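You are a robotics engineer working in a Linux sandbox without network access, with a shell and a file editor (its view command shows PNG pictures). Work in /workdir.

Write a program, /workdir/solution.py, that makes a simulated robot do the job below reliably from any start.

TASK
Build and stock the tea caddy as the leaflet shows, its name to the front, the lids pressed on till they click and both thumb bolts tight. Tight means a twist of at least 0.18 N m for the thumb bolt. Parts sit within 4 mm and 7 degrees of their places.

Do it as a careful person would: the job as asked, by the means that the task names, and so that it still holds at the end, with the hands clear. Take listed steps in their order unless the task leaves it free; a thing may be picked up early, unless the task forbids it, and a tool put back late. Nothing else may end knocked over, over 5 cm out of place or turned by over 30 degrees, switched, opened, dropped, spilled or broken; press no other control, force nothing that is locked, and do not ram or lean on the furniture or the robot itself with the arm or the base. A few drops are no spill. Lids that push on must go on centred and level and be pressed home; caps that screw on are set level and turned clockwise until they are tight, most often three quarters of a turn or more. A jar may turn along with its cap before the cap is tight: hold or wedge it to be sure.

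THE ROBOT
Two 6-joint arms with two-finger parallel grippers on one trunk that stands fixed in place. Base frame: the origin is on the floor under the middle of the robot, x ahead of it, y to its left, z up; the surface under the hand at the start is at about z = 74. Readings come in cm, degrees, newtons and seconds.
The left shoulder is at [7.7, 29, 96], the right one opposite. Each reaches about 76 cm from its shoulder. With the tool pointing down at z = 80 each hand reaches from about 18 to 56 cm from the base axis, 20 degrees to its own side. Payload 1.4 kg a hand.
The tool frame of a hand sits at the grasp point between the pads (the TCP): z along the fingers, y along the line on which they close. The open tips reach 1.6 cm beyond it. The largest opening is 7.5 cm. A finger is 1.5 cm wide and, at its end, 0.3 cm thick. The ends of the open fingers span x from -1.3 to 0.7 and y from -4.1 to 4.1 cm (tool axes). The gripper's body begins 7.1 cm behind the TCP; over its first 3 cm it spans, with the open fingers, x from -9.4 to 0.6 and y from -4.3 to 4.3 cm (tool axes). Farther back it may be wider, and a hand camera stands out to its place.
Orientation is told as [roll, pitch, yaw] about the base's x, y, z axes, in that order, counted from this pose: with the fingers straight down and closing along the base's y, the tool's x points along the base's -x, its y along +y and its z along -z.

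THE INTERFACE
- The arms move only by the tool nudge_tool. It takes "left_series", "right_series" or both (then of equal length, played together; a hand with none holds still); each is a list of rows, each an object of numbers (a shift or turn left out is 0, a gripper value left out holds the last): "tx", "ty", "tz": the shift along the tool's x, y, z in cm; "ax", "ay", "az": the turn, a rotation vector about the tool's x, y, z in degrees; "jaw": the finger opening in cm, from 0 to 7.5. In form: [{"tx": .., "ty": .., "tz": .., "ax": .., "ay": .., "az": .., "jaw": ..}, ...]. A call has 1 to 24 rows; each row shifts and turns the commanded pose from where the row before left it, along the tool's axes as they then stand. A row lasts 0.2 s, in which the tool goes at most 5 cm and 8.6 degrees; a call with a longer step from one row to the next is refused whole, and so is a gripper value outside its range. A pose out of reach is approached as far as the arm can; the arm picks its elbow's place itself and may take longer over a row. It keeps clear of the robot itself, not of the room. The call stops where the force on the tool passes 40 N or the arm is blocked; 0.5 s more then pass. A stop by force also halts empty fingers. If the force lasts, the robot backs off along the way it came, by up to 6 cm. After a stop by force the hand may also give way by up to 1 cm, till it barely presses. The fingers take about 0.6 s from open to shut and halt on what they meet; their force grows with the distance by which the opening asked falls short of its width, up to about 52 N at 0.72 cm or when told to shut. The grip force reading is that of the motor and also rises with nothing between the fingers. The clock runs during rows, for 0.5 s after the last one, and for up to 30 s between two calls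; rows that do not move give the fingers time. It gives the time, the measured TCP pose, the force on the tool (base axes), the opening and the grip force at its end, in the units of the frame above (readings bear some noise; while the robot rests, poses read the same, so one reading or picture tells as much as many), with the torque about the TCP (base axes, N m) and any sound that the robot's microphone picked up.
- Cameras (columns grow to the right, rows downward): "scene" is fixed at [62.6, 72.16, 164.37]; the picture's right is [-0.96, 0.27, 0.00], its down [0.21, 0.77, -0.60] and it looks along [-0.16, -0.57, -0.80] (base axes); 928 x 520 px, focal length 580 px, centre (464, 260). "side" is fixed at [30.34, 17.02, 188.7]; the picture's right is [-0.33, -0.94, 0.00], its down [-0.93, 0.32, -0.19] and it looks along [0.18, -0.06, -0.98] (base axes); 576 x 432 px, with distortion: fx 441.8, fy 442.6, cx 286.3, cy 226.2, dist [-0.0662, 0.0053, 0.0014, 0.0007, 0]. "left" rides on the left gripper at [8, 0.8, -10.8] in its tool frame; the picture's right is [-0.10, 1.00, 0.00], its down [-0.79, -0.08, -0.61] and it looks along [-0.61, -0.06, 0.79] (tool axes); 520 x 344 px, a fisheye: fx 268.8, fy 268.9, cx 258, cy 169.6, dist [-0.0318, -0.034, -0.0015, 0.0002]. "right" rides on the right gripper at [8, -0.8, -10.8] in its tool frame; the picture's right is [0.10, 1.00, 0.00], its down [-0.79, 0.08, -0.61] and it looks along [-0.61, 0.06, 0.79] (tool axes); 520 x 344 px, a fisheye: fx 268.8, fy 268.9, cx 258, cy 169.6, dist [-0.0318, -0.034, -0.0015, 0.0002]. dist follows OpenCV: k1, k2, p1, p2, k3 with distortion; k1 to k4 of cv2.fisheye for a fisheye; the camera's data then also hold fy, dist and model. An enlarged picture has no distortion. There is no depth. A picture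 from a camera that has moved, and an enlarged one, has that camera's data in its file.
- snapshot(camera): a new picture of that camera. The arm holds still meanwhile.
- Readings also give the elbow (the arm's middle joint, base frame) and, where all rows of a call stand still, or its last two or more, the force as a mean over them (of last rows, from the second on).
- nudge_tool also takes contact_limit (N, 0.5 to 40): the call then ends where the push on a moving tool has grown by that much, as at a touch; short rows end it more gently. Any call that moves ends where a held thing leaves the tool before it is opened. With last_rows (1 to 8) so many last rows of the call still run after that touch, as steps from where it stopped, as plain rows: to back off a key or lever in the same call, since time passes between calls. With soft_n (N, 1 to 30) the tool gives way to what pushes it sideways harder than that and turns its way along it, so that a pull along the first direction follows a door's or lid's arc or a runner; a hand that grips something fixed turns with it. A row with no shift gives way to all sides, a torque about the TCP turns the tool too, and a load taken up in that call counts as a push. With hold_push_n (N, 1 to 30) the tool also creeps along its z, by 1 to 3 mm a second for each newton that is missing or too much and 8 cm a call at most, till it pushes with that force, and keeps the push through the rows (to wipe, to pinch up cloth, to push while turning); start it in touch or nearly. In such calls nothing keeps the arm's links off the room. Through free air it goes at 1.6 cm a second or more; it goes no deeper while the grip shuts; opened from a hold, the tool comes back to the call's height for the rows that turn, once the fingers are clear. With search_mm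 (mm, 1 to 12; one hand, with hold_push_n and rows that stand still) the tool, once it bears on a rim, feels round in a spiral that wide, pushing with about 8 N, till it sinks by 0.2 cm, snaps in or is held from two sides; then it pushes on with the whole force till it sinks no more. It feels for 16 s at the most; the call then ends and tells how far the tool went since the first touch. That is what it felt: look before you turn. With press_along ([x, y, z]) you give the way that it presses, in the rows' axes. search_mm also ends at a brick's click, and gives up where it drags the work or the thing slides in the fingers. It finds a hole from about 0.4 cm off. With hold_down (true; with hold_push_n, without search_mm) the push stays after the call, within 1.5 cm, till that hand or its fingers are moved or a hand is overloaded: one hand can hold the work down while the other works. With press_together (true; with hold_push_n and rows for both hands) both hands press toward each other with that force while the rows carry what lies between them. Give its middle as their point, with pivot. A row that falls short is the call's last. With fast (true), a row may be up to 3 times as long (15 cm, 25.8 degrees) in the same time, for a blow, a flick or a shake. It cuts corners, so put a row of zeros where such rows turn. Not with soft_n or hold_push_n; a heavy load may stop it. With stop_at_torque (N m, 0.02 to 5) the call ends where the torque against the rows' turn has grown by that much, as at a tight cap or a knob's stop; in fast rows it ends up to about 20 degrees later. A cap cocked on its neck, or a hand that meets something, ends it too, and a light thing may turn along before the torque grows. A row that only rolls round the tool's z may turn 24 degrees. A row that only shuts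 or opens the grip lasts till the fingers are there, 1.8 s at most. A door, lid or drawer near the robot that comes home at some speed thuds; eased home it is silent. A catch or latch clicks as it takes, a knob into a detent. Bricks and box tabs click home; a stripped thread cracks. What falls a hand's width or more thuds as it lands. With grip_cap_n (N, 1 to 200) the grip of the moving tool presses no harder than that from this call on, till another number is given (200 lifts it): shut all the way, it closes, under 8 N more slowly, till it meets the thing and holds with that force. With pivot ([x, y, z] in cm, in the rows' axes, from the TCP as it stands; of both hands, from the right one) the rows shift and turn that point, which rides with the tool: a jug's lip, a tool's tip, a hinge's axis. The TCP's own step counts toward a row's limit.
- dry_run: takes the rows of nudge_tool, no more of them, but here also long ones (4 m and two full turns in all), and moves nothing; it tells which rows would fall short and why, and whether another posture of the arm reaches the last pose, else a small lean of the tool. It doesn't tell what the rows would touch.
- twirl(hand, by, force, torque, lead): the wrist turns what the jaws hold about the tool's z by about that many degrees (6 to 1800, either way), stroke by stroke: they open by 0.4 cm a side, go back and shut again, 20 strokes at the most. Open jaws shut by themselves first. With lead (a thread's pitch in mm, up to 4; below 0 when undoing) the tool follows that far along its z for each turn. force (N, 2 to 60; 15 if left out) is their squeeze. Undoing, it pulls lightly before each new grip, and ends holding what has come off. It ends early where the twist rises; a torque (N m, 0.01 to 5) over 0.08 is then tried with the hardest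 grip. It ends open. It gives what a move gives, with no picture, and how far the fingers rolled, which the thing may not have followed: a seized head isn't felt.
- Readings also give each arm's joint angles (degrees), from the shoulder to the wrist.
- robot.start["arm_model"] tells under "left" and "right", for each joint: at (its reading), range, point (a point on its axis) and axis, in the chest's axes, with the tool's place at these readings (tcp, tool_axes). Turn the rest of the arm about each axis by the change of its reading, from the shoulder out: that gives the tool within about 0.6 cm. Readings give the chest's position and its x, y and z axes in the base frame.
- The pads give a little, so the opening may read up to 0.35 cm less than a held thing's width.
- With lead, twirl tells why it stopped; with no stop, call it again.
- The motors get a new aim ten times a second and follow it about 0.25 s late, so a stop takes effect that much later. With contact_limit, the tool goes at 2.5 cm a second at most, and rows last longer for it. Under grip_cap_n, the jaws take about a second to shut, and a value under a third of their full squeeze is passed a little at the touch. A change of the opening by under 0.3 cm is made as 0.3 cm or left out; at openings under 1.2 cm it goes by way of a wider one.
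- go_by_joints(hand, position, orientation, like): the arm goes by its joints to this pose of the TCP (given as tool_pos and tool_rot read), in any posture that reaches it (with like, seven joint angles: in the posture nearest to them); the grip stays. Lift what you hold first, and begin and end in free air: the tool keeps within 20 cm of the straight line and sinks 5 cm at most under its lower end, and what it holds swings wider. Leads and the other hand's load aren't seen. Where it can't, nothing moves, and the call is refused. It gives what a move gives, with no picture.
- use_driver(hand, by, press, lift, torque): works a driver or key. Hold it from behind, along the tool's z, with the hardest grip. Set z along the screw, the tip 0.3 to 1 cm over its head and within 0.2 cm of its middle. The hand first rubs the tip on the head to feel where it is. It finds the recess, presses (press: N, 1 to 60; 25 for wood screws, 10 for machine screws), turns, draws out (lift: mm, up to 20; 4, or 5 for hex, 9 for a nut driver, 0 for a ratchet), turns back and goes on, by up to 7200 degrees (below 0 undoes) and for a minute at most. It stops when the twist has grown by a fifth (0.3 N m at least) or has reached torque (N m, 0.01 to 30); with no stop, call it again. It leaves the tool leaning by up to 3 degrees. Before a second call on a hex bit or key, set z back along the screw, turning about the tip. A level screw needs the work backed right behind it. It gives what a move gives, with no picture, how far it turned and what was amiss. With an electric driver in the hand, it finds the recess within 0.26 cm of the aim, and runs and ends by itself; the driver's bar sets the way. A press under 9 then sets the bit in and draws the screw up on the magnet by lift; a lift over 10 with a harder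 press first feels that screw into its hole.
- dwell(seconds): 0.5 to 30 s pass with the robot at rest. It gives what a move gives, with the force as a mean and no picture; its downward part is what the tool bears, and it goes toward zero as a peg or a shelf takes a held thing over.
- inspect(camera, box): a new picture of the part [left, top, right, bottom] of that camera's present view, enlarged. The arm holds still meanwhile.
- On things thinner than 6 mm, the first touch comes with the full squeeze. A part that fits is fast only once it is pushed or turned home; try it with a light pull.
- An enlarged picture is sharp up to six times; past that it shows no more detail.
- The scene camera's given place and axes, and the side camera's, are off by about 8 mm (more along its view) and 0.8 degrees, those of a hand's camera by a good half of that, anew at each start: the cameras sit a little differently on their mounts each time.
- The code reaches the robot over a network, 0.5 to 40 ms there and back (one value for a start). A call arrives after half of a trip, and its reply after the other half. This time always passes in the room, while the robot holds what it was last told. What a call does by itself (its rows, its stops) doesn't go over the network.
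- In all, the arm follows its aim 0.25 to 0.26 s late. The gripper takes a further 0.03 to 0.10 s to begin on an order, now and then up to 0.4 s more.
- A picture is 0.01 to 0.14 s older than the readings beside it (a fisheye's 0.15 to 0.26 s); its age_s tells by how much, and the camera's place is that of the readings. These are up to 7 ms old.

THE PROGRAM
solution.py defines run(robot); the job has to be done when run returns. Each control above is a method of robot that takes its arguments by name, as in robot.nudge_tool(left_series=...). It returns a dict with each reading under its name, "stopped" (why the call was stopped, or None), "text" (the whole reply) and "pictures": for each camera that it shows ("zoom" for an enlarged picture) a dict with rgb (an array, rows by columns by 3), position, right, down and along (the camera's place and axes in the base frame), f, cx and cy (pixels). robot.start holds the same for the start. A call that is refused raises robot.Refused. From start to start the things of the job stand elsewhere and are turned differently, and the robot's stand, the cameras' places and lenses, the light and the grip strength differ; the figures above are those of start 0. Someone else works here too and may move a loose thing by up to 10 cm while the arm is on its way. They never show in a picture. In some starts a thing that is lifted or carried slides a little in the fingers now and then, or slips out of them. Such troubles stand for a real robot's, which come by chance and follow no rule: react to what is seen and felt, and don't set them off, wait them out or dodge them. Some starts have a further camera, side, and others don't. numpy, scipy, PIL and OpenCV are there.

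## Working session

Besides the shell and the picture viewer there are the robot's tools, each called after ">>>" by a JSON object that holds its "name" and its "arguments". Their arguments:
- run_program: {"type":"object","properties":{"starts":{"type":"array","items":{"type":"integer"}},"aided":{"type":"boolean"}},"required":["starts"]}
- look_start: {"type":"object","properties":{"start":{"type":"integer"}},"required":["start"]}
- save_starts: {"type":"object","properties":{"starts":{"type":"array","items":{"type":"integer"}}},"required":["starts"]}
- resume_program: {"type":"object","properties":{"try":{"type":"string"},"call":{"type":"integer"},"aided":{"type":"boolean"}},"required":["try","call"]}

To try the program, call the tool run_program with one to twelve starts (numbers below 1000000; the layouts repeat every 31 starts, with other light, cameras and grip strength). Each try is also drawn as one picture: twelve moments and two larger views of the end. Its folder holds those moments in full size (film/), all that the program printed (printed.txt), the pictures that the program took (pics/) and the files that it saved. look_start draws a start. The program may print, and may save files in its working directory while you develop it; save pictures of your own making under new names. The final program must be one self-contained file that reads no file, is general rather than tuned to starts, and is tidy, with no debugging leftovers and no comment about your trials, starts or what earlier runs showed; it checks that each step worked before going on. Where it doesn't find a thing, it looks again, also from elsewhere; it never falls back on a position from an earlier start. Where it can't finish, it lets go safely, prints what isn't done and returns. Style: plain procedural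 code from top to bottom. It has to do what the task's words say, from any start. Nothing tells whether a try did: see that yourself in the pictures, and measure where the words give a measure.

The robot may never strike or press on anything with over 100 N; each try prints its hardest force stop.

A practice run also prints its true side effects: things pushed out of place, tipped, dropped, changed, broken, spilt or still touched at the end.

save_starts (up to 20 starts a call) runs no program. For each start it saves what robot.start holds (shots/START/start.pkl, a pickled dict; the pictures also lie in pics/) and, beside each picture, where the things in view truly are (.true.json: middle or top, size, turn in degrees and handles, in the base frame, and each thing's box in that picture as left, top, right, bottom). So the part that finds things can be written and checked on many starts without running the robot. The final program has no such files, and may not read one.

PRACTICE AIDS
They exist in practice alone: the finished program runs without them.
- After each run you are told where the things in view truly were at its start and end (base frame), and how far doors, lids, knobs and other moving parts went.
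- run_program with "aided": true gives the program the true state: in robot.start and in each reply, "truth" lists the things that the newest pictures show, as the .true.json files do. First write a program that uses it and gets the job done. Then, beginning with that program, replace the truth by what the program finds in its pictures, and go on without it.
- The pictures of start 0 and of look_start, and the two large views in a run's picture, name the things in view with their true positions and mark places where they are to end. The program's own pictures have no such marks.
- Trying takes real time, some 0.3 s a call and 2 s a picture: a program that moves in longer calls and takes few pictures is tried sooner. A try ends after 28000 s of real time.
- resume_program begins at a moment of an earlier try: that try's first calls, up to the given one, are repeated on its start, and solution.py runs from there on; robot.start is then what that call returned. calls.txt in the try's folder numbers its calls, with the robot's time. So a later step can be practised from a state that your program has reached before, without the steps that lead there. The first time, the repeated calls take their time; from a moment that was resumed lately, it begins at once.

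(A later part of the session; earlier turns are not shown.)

View /workdir/runs/052_start28/film.png

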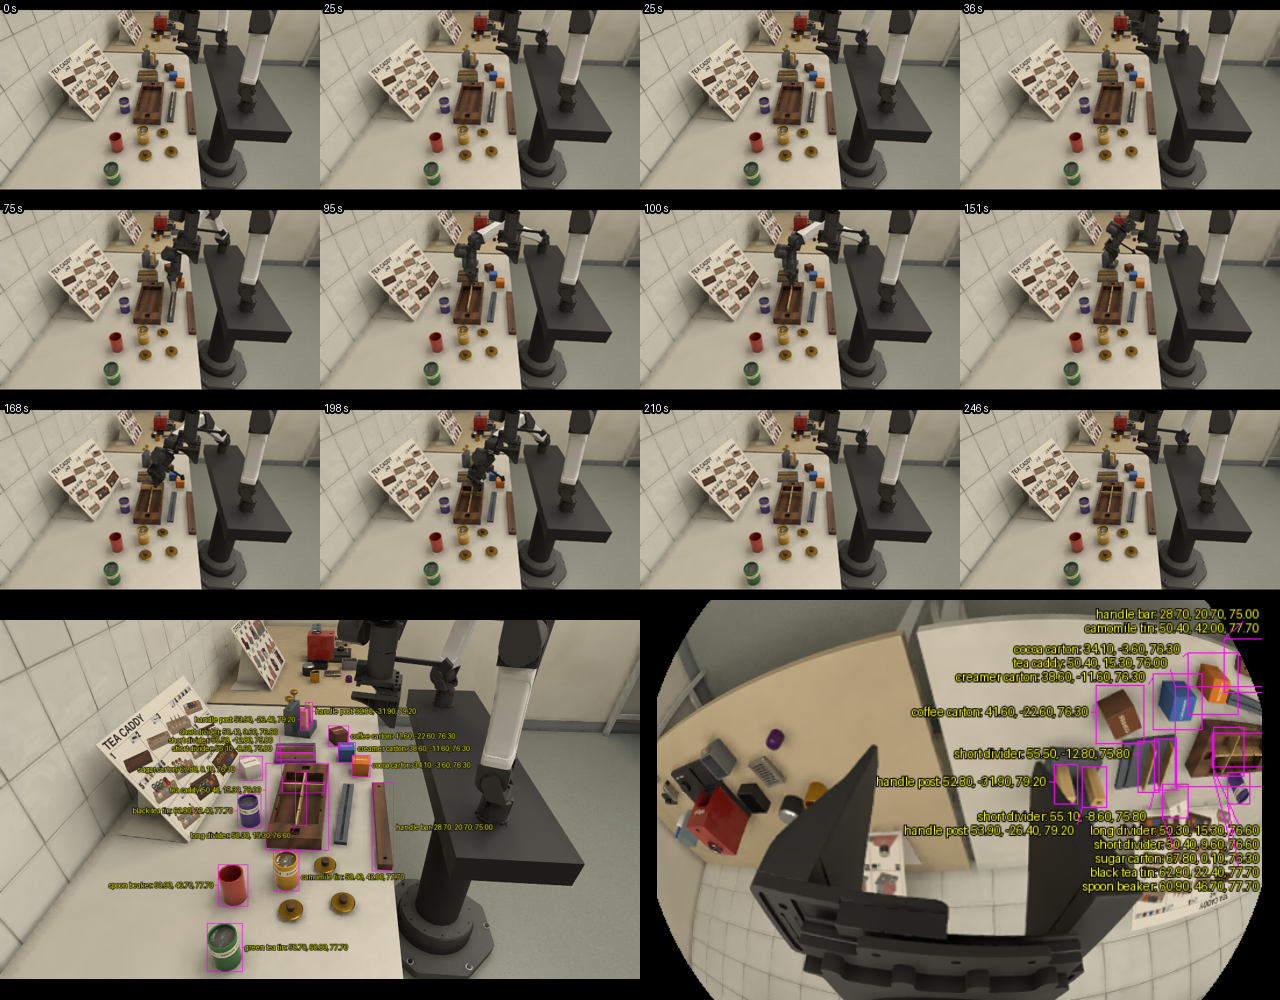

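```bash
cd /workdir && cat build.sh && wc -l src/* && grep -n "^def " src/g_plan.py src/i_handle.py src/e_motion.py src/w_run.py
```

```text
#!/bin/bash
# build.sh [dev file]: joins the parts into solution.py
cd /workdir; cat src/[a-w]_*.py > core.py
if [ -n "$1" ]; then cat core.py src/x_dev.py "$1" > solution.py; else cp core.py solution.py; fi
   182 src/a_head.py
   140 src/b_shapes.py
   205 src/c_vision.py
   263 src/d_belief.py
   130 src/e_motion.py
   258 src/f_find.py
   285 src/g_plan.py
   132 src/h_look.py
   502 src/i_handle.py
   103 src/j_bolts.py
    88 src/k_tray.py
    38 src/w_run.py
   134 src/x_dev.py
  2460 total
src/g_plan.py:25:def grip_pose(tilt, along, tips):
src/g_plan.py:31:def is_stock(thing):
src/g_plan.py:35:def wide_opening(width):
src/g_plan.py:39:def loose_opening(width):
src/g_plan.py:43:def grip_depth(thing):
src/g_plan.py:49:def gripper_points(opening):
src/g_plan.py:63:def clearance(poses, points, scene):
src/g_plan.py:78:def strain(hand, T):
src/g_plan.py:85:def arm_line(hand, T):
src/g_plan.py:91:def stance(hand, poses, rise, opening, scene, way=UP):
src/g_plan.py:111:def seat_pose(seat):
src/g_plan.py:115:def alike(thing, T):
src/g_plan.py:120:def nearby(T, but):
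src/g_plan.py:124:def pick_stance(hand, thing, T, sunk, G):
src/g_plan.py:129:def place_stance(hand, thing, T, sunk, G):
src/g_plan.py:139:def like_failed(H, failed):
src/g_plan.py:144:def new_move(cost, hand, thing, T, H, end):
src/g_plan.py:150:def plan_move(thing, start, end, failed=()):
src/g_plan.py:174:def plan_hand_over(giver, thing, G, seats, failed=()):
src/g_plan.py:207:def plan_fetch(thing, seats, failed):
src/g_plan.py:231:def free_spots(thing):
src/g_plan.py:250:def within_reach(hand, T, most_x=np.inf):
src/g_plan.py:260:def route(hand, goal):
src/i_handle.py:3:def foot_points(thing):
src/i_handle.py:11:def is_long(thing):
src/i_handle.py:16:def play(thing, shift, turn, tip=0.0):
src/i_handle.py:22:def sight(hand, thing):
src/i_handle.py:39:def lies_as_believed(hand, thing):
src/i_handle.py:57:def take_hold(hand, thing):
src/i_handle.py:79:def put_in(thing, seat):
src/i_handle.py:84:def let_go(hand, seat):
src/i_handle.py:93:def is_seated(hand, thing, seat):
src/i_handle.py:104:def measure_held(hand, slip, from_side, jolted=False):
src/i_handle.py:114:def reach(move):
src/i_handle.py:139:def pick(move):
src/i_handle.py:151:def hand_over(giver, seats):
src/i_handle.py:172:def held_at(hand, seat, height):
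src/i_handle.py:177:def off_seat(thing, seat):
src/i_handle.py:184:def is_home(thing, seat):
src/i_handle.py:189:def has_clicked(thing):
src/i_handle.py:194:def click_home(hand):
src/i_handle.py:213:def touched(seat):
src/i_handle.py:219:def wriggle(hand, seat):
src/i_handle.py:234:def line_up(hand, seat):
src/i_handle.py:245:def is_awkward(hand, seat, early, grip):
src/i_handle.py:253:def insert(hand, seat, early):
src/i_handle.py:293:def carry_to(hand, seat):
src/i_handle.py:310:def place(hand, seat):
src/i_handle.py:316:def way_stations(thing, goal, seats):
src/i_handle.py:329:def candidates(kind):
src/i_handle.py:333:def choose_move(seat, seats, failed):
src/i_handle.py:352:def lower_anyhow(hand):
src/i_handle.py:366:def set_down(hand, origin):
src/i_handle.py:377:def find_dropped(hand, seats):
src/i_handle.py:394:def plan_drag(thing):
src/i_handle.py:416:def drag(thing):
src/i_handle.py:440:def sits_in(thing, seat):
src/i_handle.py:446:def carry_out(move):
src/i_handle.py:464:def fill(seat, seats):
src/i_handle.py:488:def all_seats():
src/e_motion.py:12:def grips(hand, thing):
src/e_motion.py:17:def nudge(hand, rows, **options):
src/e_motion.py:28:def rows_through(start, poses, pace):
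src/e_motion.py:40:def send(hand, poses, jaw=None, **options):
src/e_motion.py:49:def drive(hand, path, touching=False, jaw=None, repeats=2, **options):
src/e_motion.py:79:def line(A, B, step=1.0, turn=4.0):
src/e_motion.py:86:def settle(hand, T, points=((0, 0, 0),), within=0.08, tries=4):
src/e_motion.py:99:def press(hand, force, rows=3, **options):
src/e_motion.py:104:def set_jaw(hand, opening, **options):
src/e_motion.py:108:def swing(hand, A, B, step=3.5):
src/e_motion.py:125:def by_joints(hand, A, B):
src/w_run.py:3:def build():
src/w_run.py:20:def withdraw(hand):
src/w_run.py:30:def run(robot):
```

```bash
cd /workdir && cat src/e_motion.py
```

```text
# ---------------------------------------------------------------- moving the arms

# How far each joint's command has to lead before friction lets the joint follow, and its torque (N m) per degree.
FRICTION = np.array([0.22, 0.85, 0.52, 0.35, 0.36, 0.3])
STIFFNESS = np.radians([80, 80, 80, 10, 10, 10])


class Dropped(Exception):
    """The held thing has left the fingers."""


def grips(hand, thing):
    """Whether the fingers stand as far apart as the thing is wide where they are to hold it."""
    return max(hand["width"] - 0.5, 0.08) < hand["opening"] < hand["width"] + (0.8 if thing["kind"] == "tray" else 0.4)


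def nudge(hand, rows, **options):
    """Plays rows on one hand. False if the arm was stopped or fell short."""
    reply = call("nudge_tool", **{hand["side"] + "_series": rows}, **options)
    stopped = reply["stopped"] or "out of reach" in reply["text"]
    if stopped or "hold_push_n" in options:
        hand.update(aim=hand["on"]["read"], adrift=True)
    if hand["holds"] and not grips(hand, hand["holds"]):
        raise Dropped
    return not stopped


def rows_through(start, poses, pace):
    rows = []
    for pose in poses:
        step = between(start, pose)
        count = int(max(1, np.ceil(norm(step[:3]) / 4.9), np.ceil(norm(step[3:]) / 8.4 / pace)))
        for i in range(count):
            shift = rot(step[3:] * i / count).T @ step[:3]
            rows.append(dict(zip(("tx", "ty", "tz", "ax", "ay", "az"), map(float, np.r_[shift, step[3:]] / count))))
        start = pose
    return rows


def send(hand, poses, jaw=None, **options):
    """Commands the poses, a row each. False if the arm was stopped or fell short."""
    rows = rows_through(hand["aim"], poses, 3 if options.get("fast") else 1)
    if jaw is not None:
        rows[0]["jaw"] = float(np.clip(jaw, 0, 7.5))
    hand["aim"] = poses[-1]
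    return all(nudge(hand, rows[first:first + 24], **options) for first in range(0, len(rows), 24))


def drive(hand, path, touching=False, jaw=None, repeats=2, **options):
    """Takes the hand through these true poses, leading each joint by its friction. False if it doesn't get there.

    Unless it is touching something, where the joints come to rest also tells where the command really lies.
    """
    side, arm = hand["side"], hand["on"]
    q = start = arm["q"]
    way, poses = np.zeros(6), []
    for T in path:
        target = joints_for(hand, T)
        # Where the elbow can't stretch any farther, the hand is to fall short rather than sink.
        target = np.clip(target + max(LOWEST[2] - target[2], 0) * np.array([0, -0.5, 1, -0.5, 0, 0]), LOWEST, HIGHEST)
        moving = np.abs(target - q) > 0.08
        way, q = np.where(moving, np.sign(target - q), way), np.where(moving, target, q)
        poses.append(forward(np.clip(q + way * FRICTION, LOWEST - 0.9, HIGHEST + 0.9), side))
    if not send(hand, poses + poses[-1:], jaw, **options):
        return False
    if touching:
        return True
    miss = (forward(q, side) - arm["read"])[:3, 3]
    far = norm(miss) > 0.9
    if far and unit(miss) @ STATE["reply"][side + "_ft_force"] < -9:
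        return False
    trust = 0.9 if far or hand["adrift"] else 0.7 if norm(q - start) > 15 else 0.45
    hand.update(aim=forward(inverse(hand["aim"], side) + trust * (arm["q"] - q), side), adrift=far)
    if far and repeats:
        return drive(hand, line(hand["T"], path[-1]), repeats=repeats - 1)
    return norm((hand["T"] - path[-1])[:3, 3]) < 1.5


def line(A, B, step=1.0, turn=4.0):
    """Poses on the straight way from A to B."""
    motion = between(A, B)
    count = int(max(1, np.ceil(norm(motion[:3]) / step), np.ceil(norm(motion[3:]) / turn)))
    return [A @ screw(motion * (i + 1) / count) for i in range(count)]


def settle(hand, T, points=((0, 0, 0),), within=0.08, tries=4):
    """Corrects the hand till these points (in its frame) are where they would be with the hand at T.

    False if something keeps it from there.
    """
    for _ in range(tries):
        if norm((carry(hand["T"], points) - carry(T, points)) * [1, 1, 0.4]).max() < within:
            break
        if not drive(hand, line(hand["T"], T)):
            return False
    return True


def press(hand, force, rows=3, **options):
    """Pushes straight down with this force."""
    nudge(hand, [{"tz": 0.0}] * rows, hold_push_n=force, press_along=(-hand["T"][2, :3]).tolist(), **options)


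def set_jaw(hand, opening, **options):
    send(hand, [hand["aim"]], opening, **options)


def swing(hand, A, B, step=3.5):
    """Poses from A to B on an arc round the arm's foot, easing in and out."""
    foot, ends = FOOT * [1, SIDE[hand["side"]], 0], []
    for T in (A, B):
        out, (yaw, tilt, roll) = T[:3, 3] - foot, tool_angles(T)
        ends.append(np.array([norm(out[:2]), heading(out), out[2], wrap(yaw - heading(out)), tilt, roll]))
    change = ends[1] - ends[0]
    length = norm([change[0], np.radians(change[1]) * max(ends[0][0], ends[1][0]), change[2]])
    count = int(max(length / step, norm([change[1] + change[3], change[4], change[5]]) / 6.5)) + 3
    speed = np.minimum(np.minimum(np.arange(count), np.arange(count)[::-1]) + 0.6, 2)
    poses = []
    for part in np.cumsum(speed) / speed.sum():
        radius, turn, z, yaw, tilt, roll = ends[0] + part * change
        poses.append(tool(foot + rot([0, 0, turn]) @ [radius, 0, z], turn + yaw, tilt, roll))
    return poses


def by_joints(hand, A, B):
    """Poses from A to B with all joints turning evenly."""
    a, b = joints_for(hand, A), joints_for(hand, B)
    return [true_pose(hand["side"], q, hand["on"]["errors"]) for q in np.linspace(a, b, int(norm(b - a) / 5) + 2)[1:]]
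```

```bash
cd /workdir && sed -n 1,135p src/g_plan.py && echo ...... && sed -n 248,290p src/g_plan.py && cat src/h_look.py | sed -n 1,60p
```

```text
# ---------------------------------------------------------------- planning grips and routes

# For each part: its width between the fingers, how low on it the fingertips go, and the places along it to hold.
GRIPS = {"long divider": (0.5, 1.1, (0, -3, 3, -6, 6, -9, 9)), "short divider": (0.5, 1.1, (-2.6, 2.6, -3.4, 3.4)),
         "lid": (1.8, 1.3, (0,)), "post": (2.2, 7.2, (0,)), "bar": (3.4, 0.45, (0, -3, 3, -6, 6)),
         "bolt": (2.6, BOLT_LENGTH + 0.2, (0,)), **{kind: (5.1, 3.1, (0, -1.2)) for kind in CARTONS},
         **{kind: (5.1, 5.4, (0,)) for kind in TINS + ("beaker",)}, "tray": (1.1, FLOOR + 0.5, (0,))}
# Where a square grip has no room: how far aside, aslant and askew the hand may come, for the fingers to right the part.
ODD_GRIPS = {"bar": [(0.7 * i, -slant * i, 0) for slant in (0, 6, 11) for i in (-1, 1)],
             "short divider": [(0, slant, 0) for slant in (-6, 6, -10, 10, -14, 14)],
             **{kind: [(0, 0, skew) for skew in (-10, 10, -18, 18)] for kind in CARTONS}}
# For parts that have fallen over: their width, the axis along which the fingers close, how far the fingertips go past
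# the places to hold, and these places, which leave the top free.
LYING_GRIPS = {"long divider": (2.8, 2, 0.12, [(x, 0, 1.4) for x in (-3.5, 3.5, -8.5, 8.5)]),
               "short divider": (2.8, 2, 0.12, [(x, 0, 1.4) for x in (-3.5, 3.5)]),
               "bar": (2.0, 2, 0.85, [(x, 0, 1) for x in (-3, 3)]), "post": (2.2, 1, 0.7, [(0, 0, 2.5), (0, 0, 4.5)]),
               "bolt": (0.5, 1, 0.6, [(0, 0, 7.5)]), "lid": (5.1, 1, 0.5, [(0, 0, 0.8)]),
               **{kind: (5.1, 1, 0.85, [(0, 0, 2.0)]) for kind in TINS + ("beaker",)}}
PAD = np.array([-0.2, 0, 0.8])
HOVER, ARM_RADIUS = 0.7, 3.3
MEETING = (42, 0, 99)
SIGHT_LINE = np.c_[np.linspace((8, 0, -10.8), (1.5, 0, 1.5), 12), np.full(12, 0.5)]


def grip_pose(tilt, along, tips):
    """The hand's pose in a part's frame."""
    G = tool((along, 0, 0), 0, tilt) @ frame(-PAD)
    return raised(G, tips - carry(G, [p for s in FINGER[:4] for p in finger_section(s, 0, 1)])[:, 2].min())


def is_stock(thing):
    return thing["kind"] in CARTONS + TINS + ("beaker",)


def wide_opening(width):
    return min(width + 2.4, 7.5)


def loose_opening(width):
    return max(width + 0.6, 1.6)


def grip_depth(thing):
    """How far the fingertips go down past a standing thing's top."""
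    return thing["shape"]["high"][2] - GRIPS[thing["kind"]][1]


@functools.lru_cache(64)
def gripper_points(opening):
    """Points on the gripper, each with the room that it needs round it."""
    points = []
    for z in np.r_[1.65:-3.2:-0.45, -3.2:-6.4:-1.0]:
        back, front, thick = [np.interp(-z, [-s[0] for s in FINGER], [s[i] for s in FINGER]) for i in (1, 2, 3)]
        room = 0.08 + 0.06 * (1.65 - z)
        for part in np.linspace(0, 1, int((front - back) / (0.4 + room)) + 2):
            points += [(back + part * (front - back), sign * (opening / 2 + y), z, room)
                       for sign in (-1, 1) for y in (0, 0.3 + part * (thick - 0.3))]
    points += [(x, y, z, 1.0) for x in np.linspace(-9.4, 0.6, 7) for y in np.linspace(-4.3, 4.3, 6) for z in (-7.1, -9)]
    points += [(x, y, z, 2.4) for x, z in ((8, -10.8), (8, -12.5), (4, -12.5)) for y in (-0.8, 0.8)]
    return np.array(points + [(-4.4, 0, -14, 4.8), (-4.4, 0, -18, 5.5)])


def clearance(poses, points, scene):
    """The least room, up to 2.5 cm, between the points (carried through the poses) and the table or the things."""
    P, room = np.vstack([carry(T, points[:, :3]) for T in poses]), np.tile(points[:, 3], len(poses))
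    least = min(2.5, (P[:, 2] - TABLE - room).min())
    for thing in scene:
        Q, model = carry(inv(thing["T"]), P), thing["shape"]
        near = np.maximum(model["low"] - Q, Q - model["high"]).max(1) - room < least
        for solid in model["solids"] if near.any() else ():
            gap = (Q[near] @ solid["normals"].T - solid["limits"]).max(1)
            if solid["radius"]:
                gap = np.maximum(gap, norm(Q[near, :2] - solid["centre"]) - solid["radius"])
            least = min(least, (gap - room[near]).min())
    return least


def strain(hand, T):
    """How awkward a pose is for the arm; infinite if it is out of reach or nearly so."""
    q = joints_for(hand, T)
    room = np.minimum(q - LOWEST, HIGHEST - q) * [1, 1, 0.45, 1, 1, 1]
    return (4 / room ** 1.5).sum() * 3 + abs(q[5]) / 300 if room.min() > 3 else np.inf


def arm_line(hand, T):
    """Points along an arm, from its shoulder to its fingertips, with the hand at T: a row for each link."""
    points = np.r_[linkage(joints_for(hand, T))[0] * [1, SIDE[hand["side"]], 1], [T[:3, 3]]]
    return np.linspace(points[:-1], points[1:], 8, axis=1)


def stance(hand, poses, rise, opening, scene, way=UP):
    """The best of these hand poses to come down on from rise above (or from another way), with its cost."""
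    options = [(strain(hand, T), T) for T in poses]
    options = [(max(cost, strain(hand, raised(T, rise, way))), T) for cost, T in options if cost < np.inf]
    points, best = gripper_points(opening), (np.inf, None)
    for cost, T in sorted(options, key=FIRST):
        if cost >= best[0]:
            break
        # The arm shuns the plate by its readings, which differ from where it really is.
        shunned = dict(PLATE, T=T @ inv(forward(joints_for(hand, T), hand["side"])))
        if (clearance([raised(T, 2, way)], SIGHT_LINE, [PLATE]) > 0
                and clearance([raised(T, step, way) for step in (0, 1, 2.5, rise)], points, scene + [shunned]) > 0):
            room = clearance([np.eye(4)], np.c_[arm_line(hand, T)[1:3].reshape(-1, 3), [ARM_RADIUS] * 16], scene)
            cost += max(0, 1.5 - room) if room > 0 else np.inf
            cost += 0.6 * max(0, 1 - clearance([raised(T, 2, way)], points, scene))
            cost += max(0, 0.7 - clearance([T], points[points[:, 2] < -3], [PLATE, shunned]))
            best = min(best, (cost, T), key=FIRST)
    return best


def seat_pose(seat):
    return seat["on"]["T"] @ seat["local"] if seat["on"] else seat["local"]


def alike(thing, T):
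    """The poses that come to the same for this thing."""
    return [T @ spin(turn) for turn in range(0, 360, thing["shape"]["symmetry"] or 15)]


def nearby(T, but):
    return [thing for thing in known(but) if np.min(norm(corners_of(thing) - T[:3, 3])) < 34]


def pick_stance(hand, thing, T, sunk, G):
    return stance(hand, [pose @ G for pose in alike(thing, T)], max(sunk, grip_depth(thing)) + 1.5,
                  wide_opening(GRIPS[thing["kind"]][0]), nearby(T, [thing]) + [dict(T=T, shape=thing["shape"])])


def place_stance(hand, thing, T, sunk, G):
    """Like stance, but it may let go of a part a little early where the fingers have no room; gives that too."""
    for early in (0, 0.6, 1.2, 1.7) if sunk > 2 and is_stock(thing) else (0,):
        cost, H = stance(hand, [raised(pose, early) @ G for pose in alike(thing, T)], sunk + HOVER + 1 - early,
                         loose_opening(GRIPS[thing["kind"]][0]), nearby(T, [thing]))
        if H is not None:
            return cost + 0.5 * early, H, early
......


def within_reach(hand, T, most_x=np.inf):
    """The pose drawn in toward the arm's foot as far as it has to be."""
    inward = unit((FOOT * [1, SIDE[hand["side"]], 1] - T[:3, 3]) * [1, 1, 0])
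    for pull in range(30):
        drawn = frame(pull * inward) @ T
        if drawn[0, 3] < most_x and joint_room(joints_for(hand, drawn)) > 2:
            return drawn
    return T


def route(hand, goal):
    """The lowest way to the goal that is clear: up, round in front of the leaflet, and down."""
    held, start = hand["holds"], hand["T"]
    points = gripper_points(hand["opening"])
    if held:
        load = surface(held["shape"], 0.3)
        points = np.r_[points, np.c_[carry(held["local"], load[:, :3]), load[:, 3]]]
    scene = known(with_riders(held) if held else ()) + [STATE["hands"][OTHER[hand["side"]]], PLATE]
    tray = things_of("tray")[0]
    most_x = tray["T"][0, 3] + 9 if tray["known"] else np.inf
    best = (-np.inf, None)
    for way, height in itertools.product((swing, by_joints), np.arange(min(start[2, 3], goal[2, 3]), 114, 2)):
        if best[0] > (1.3 if way is swing else 0.5):
            break
        above = [raised(T, max(0, height - T[2, 3])) for T in (start, goal)]
        ends = [within_reach(hand, T) for T in above]
        inner = [within_reach(hand, T, most_x) for T in ends]
        across = (line(ends[0], inner[0], 3) + [within_reach(hand, T, most_x) for T in way(hand, *inner)]
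                  + line(inner[1], ends[1], 3))
        up, down = line(start, ends[0], 2) + ends[:1], ends[1:] + line(ends[1], goal, 2)
        if min(joint_room(joints_for(hand, T)) for T in across) > 0:
            room = min(clearance(ends[:1] + across, points, scene), clearance(up + down, points, scene) + 1.6)
            best = max(best, (room, up + across + down), key=FIRST)
    return best[1]


# ---------------------------------------------------------------- looking round

# Poses of the left hand (mirrored for the right) from which its camera overlooks the table: place, yaw, tilt.
LOOKOUTS = (((22, 44, 104), 15, 15), ((30, 36, 102), -50, 33), ((33, 17, 98), -15, 5), ((38, 38, 96), 20, 15))
SEARCH_ORDER = ("tray", "bar", "long rack", "short rack", "stand", "creamer", "cocoa", "beaker", "black tea",
                "green tea", "camomile", "coffee", "sugar", "lid", "post", "long divider", "short divider", "bolt")


def lookout(hand, number):
    (x, y, z), yaw, tilt = LOOKOUTS[number]
    return tool((x, y * SIDE[hand["side"]], z), yaw * SIDE[hand["side"]], tilt)


def travel(hand, goal, jaw=None):
    hand["parked"] = None
    path = route(hand, goal)
    return path is not None and drive(hand, path, jaw=jaw)


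def missing(kinds=SEARCH_ORDER):
    return [thing for kind in kinds for thing in things_of(kind)
            if thing["on"] is None and (thing["lost"] or not thing["known"])]


def search(views):
    """Fits the known things to new views, and looks in them for the things that are missing."""
    tray = things_of("tray")[0]
    if not tray["known"] and not find(tray, views):
        return
    views = [view for view in views if register(view)]
    for thing in missing():
        find(thing, views)


def fixed_views():
    return [take_view(name) for name in STATE["cameras"] if name not in SIDE]


def survey(kinds=SEARCH_ORDER, least=1):
    """Looks over the table from the lookouts (at least so many) till no thing of these kinds is missing."""
    hands = [hand for hand in STATE["hands"].values() if not hand["holds"]]
    for count in range(2 * len(LOOKOUTS)):
        views = []
        for hand in hands:
            travel(hand, frame((0, 0, -3 * (count // len(LOOKOUTS)))) @ lookout(hand, count % len(LOOKOUTS)), 7.5)
        for hand in hands:
            camera = STATE["cameras"][hand["side"]]
            earlier = camera["whole"]
            views.append(take_view(hand["side"]))
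            if not camera.get("calibrated"):
                camera["calibrated"] = calibrate_camera(hand, [earlier, views[-1]]) > 0.65
        search(views + (fixed_views() if count < 2 else []))
        if count + 1 >= least and not missing(kinds):
            return True
    return False


def relocate(kinds):
    """Looks for lost things of these kinds, first with the cameras where they are. True if none is left missing."""
    if missing(kinds):
```

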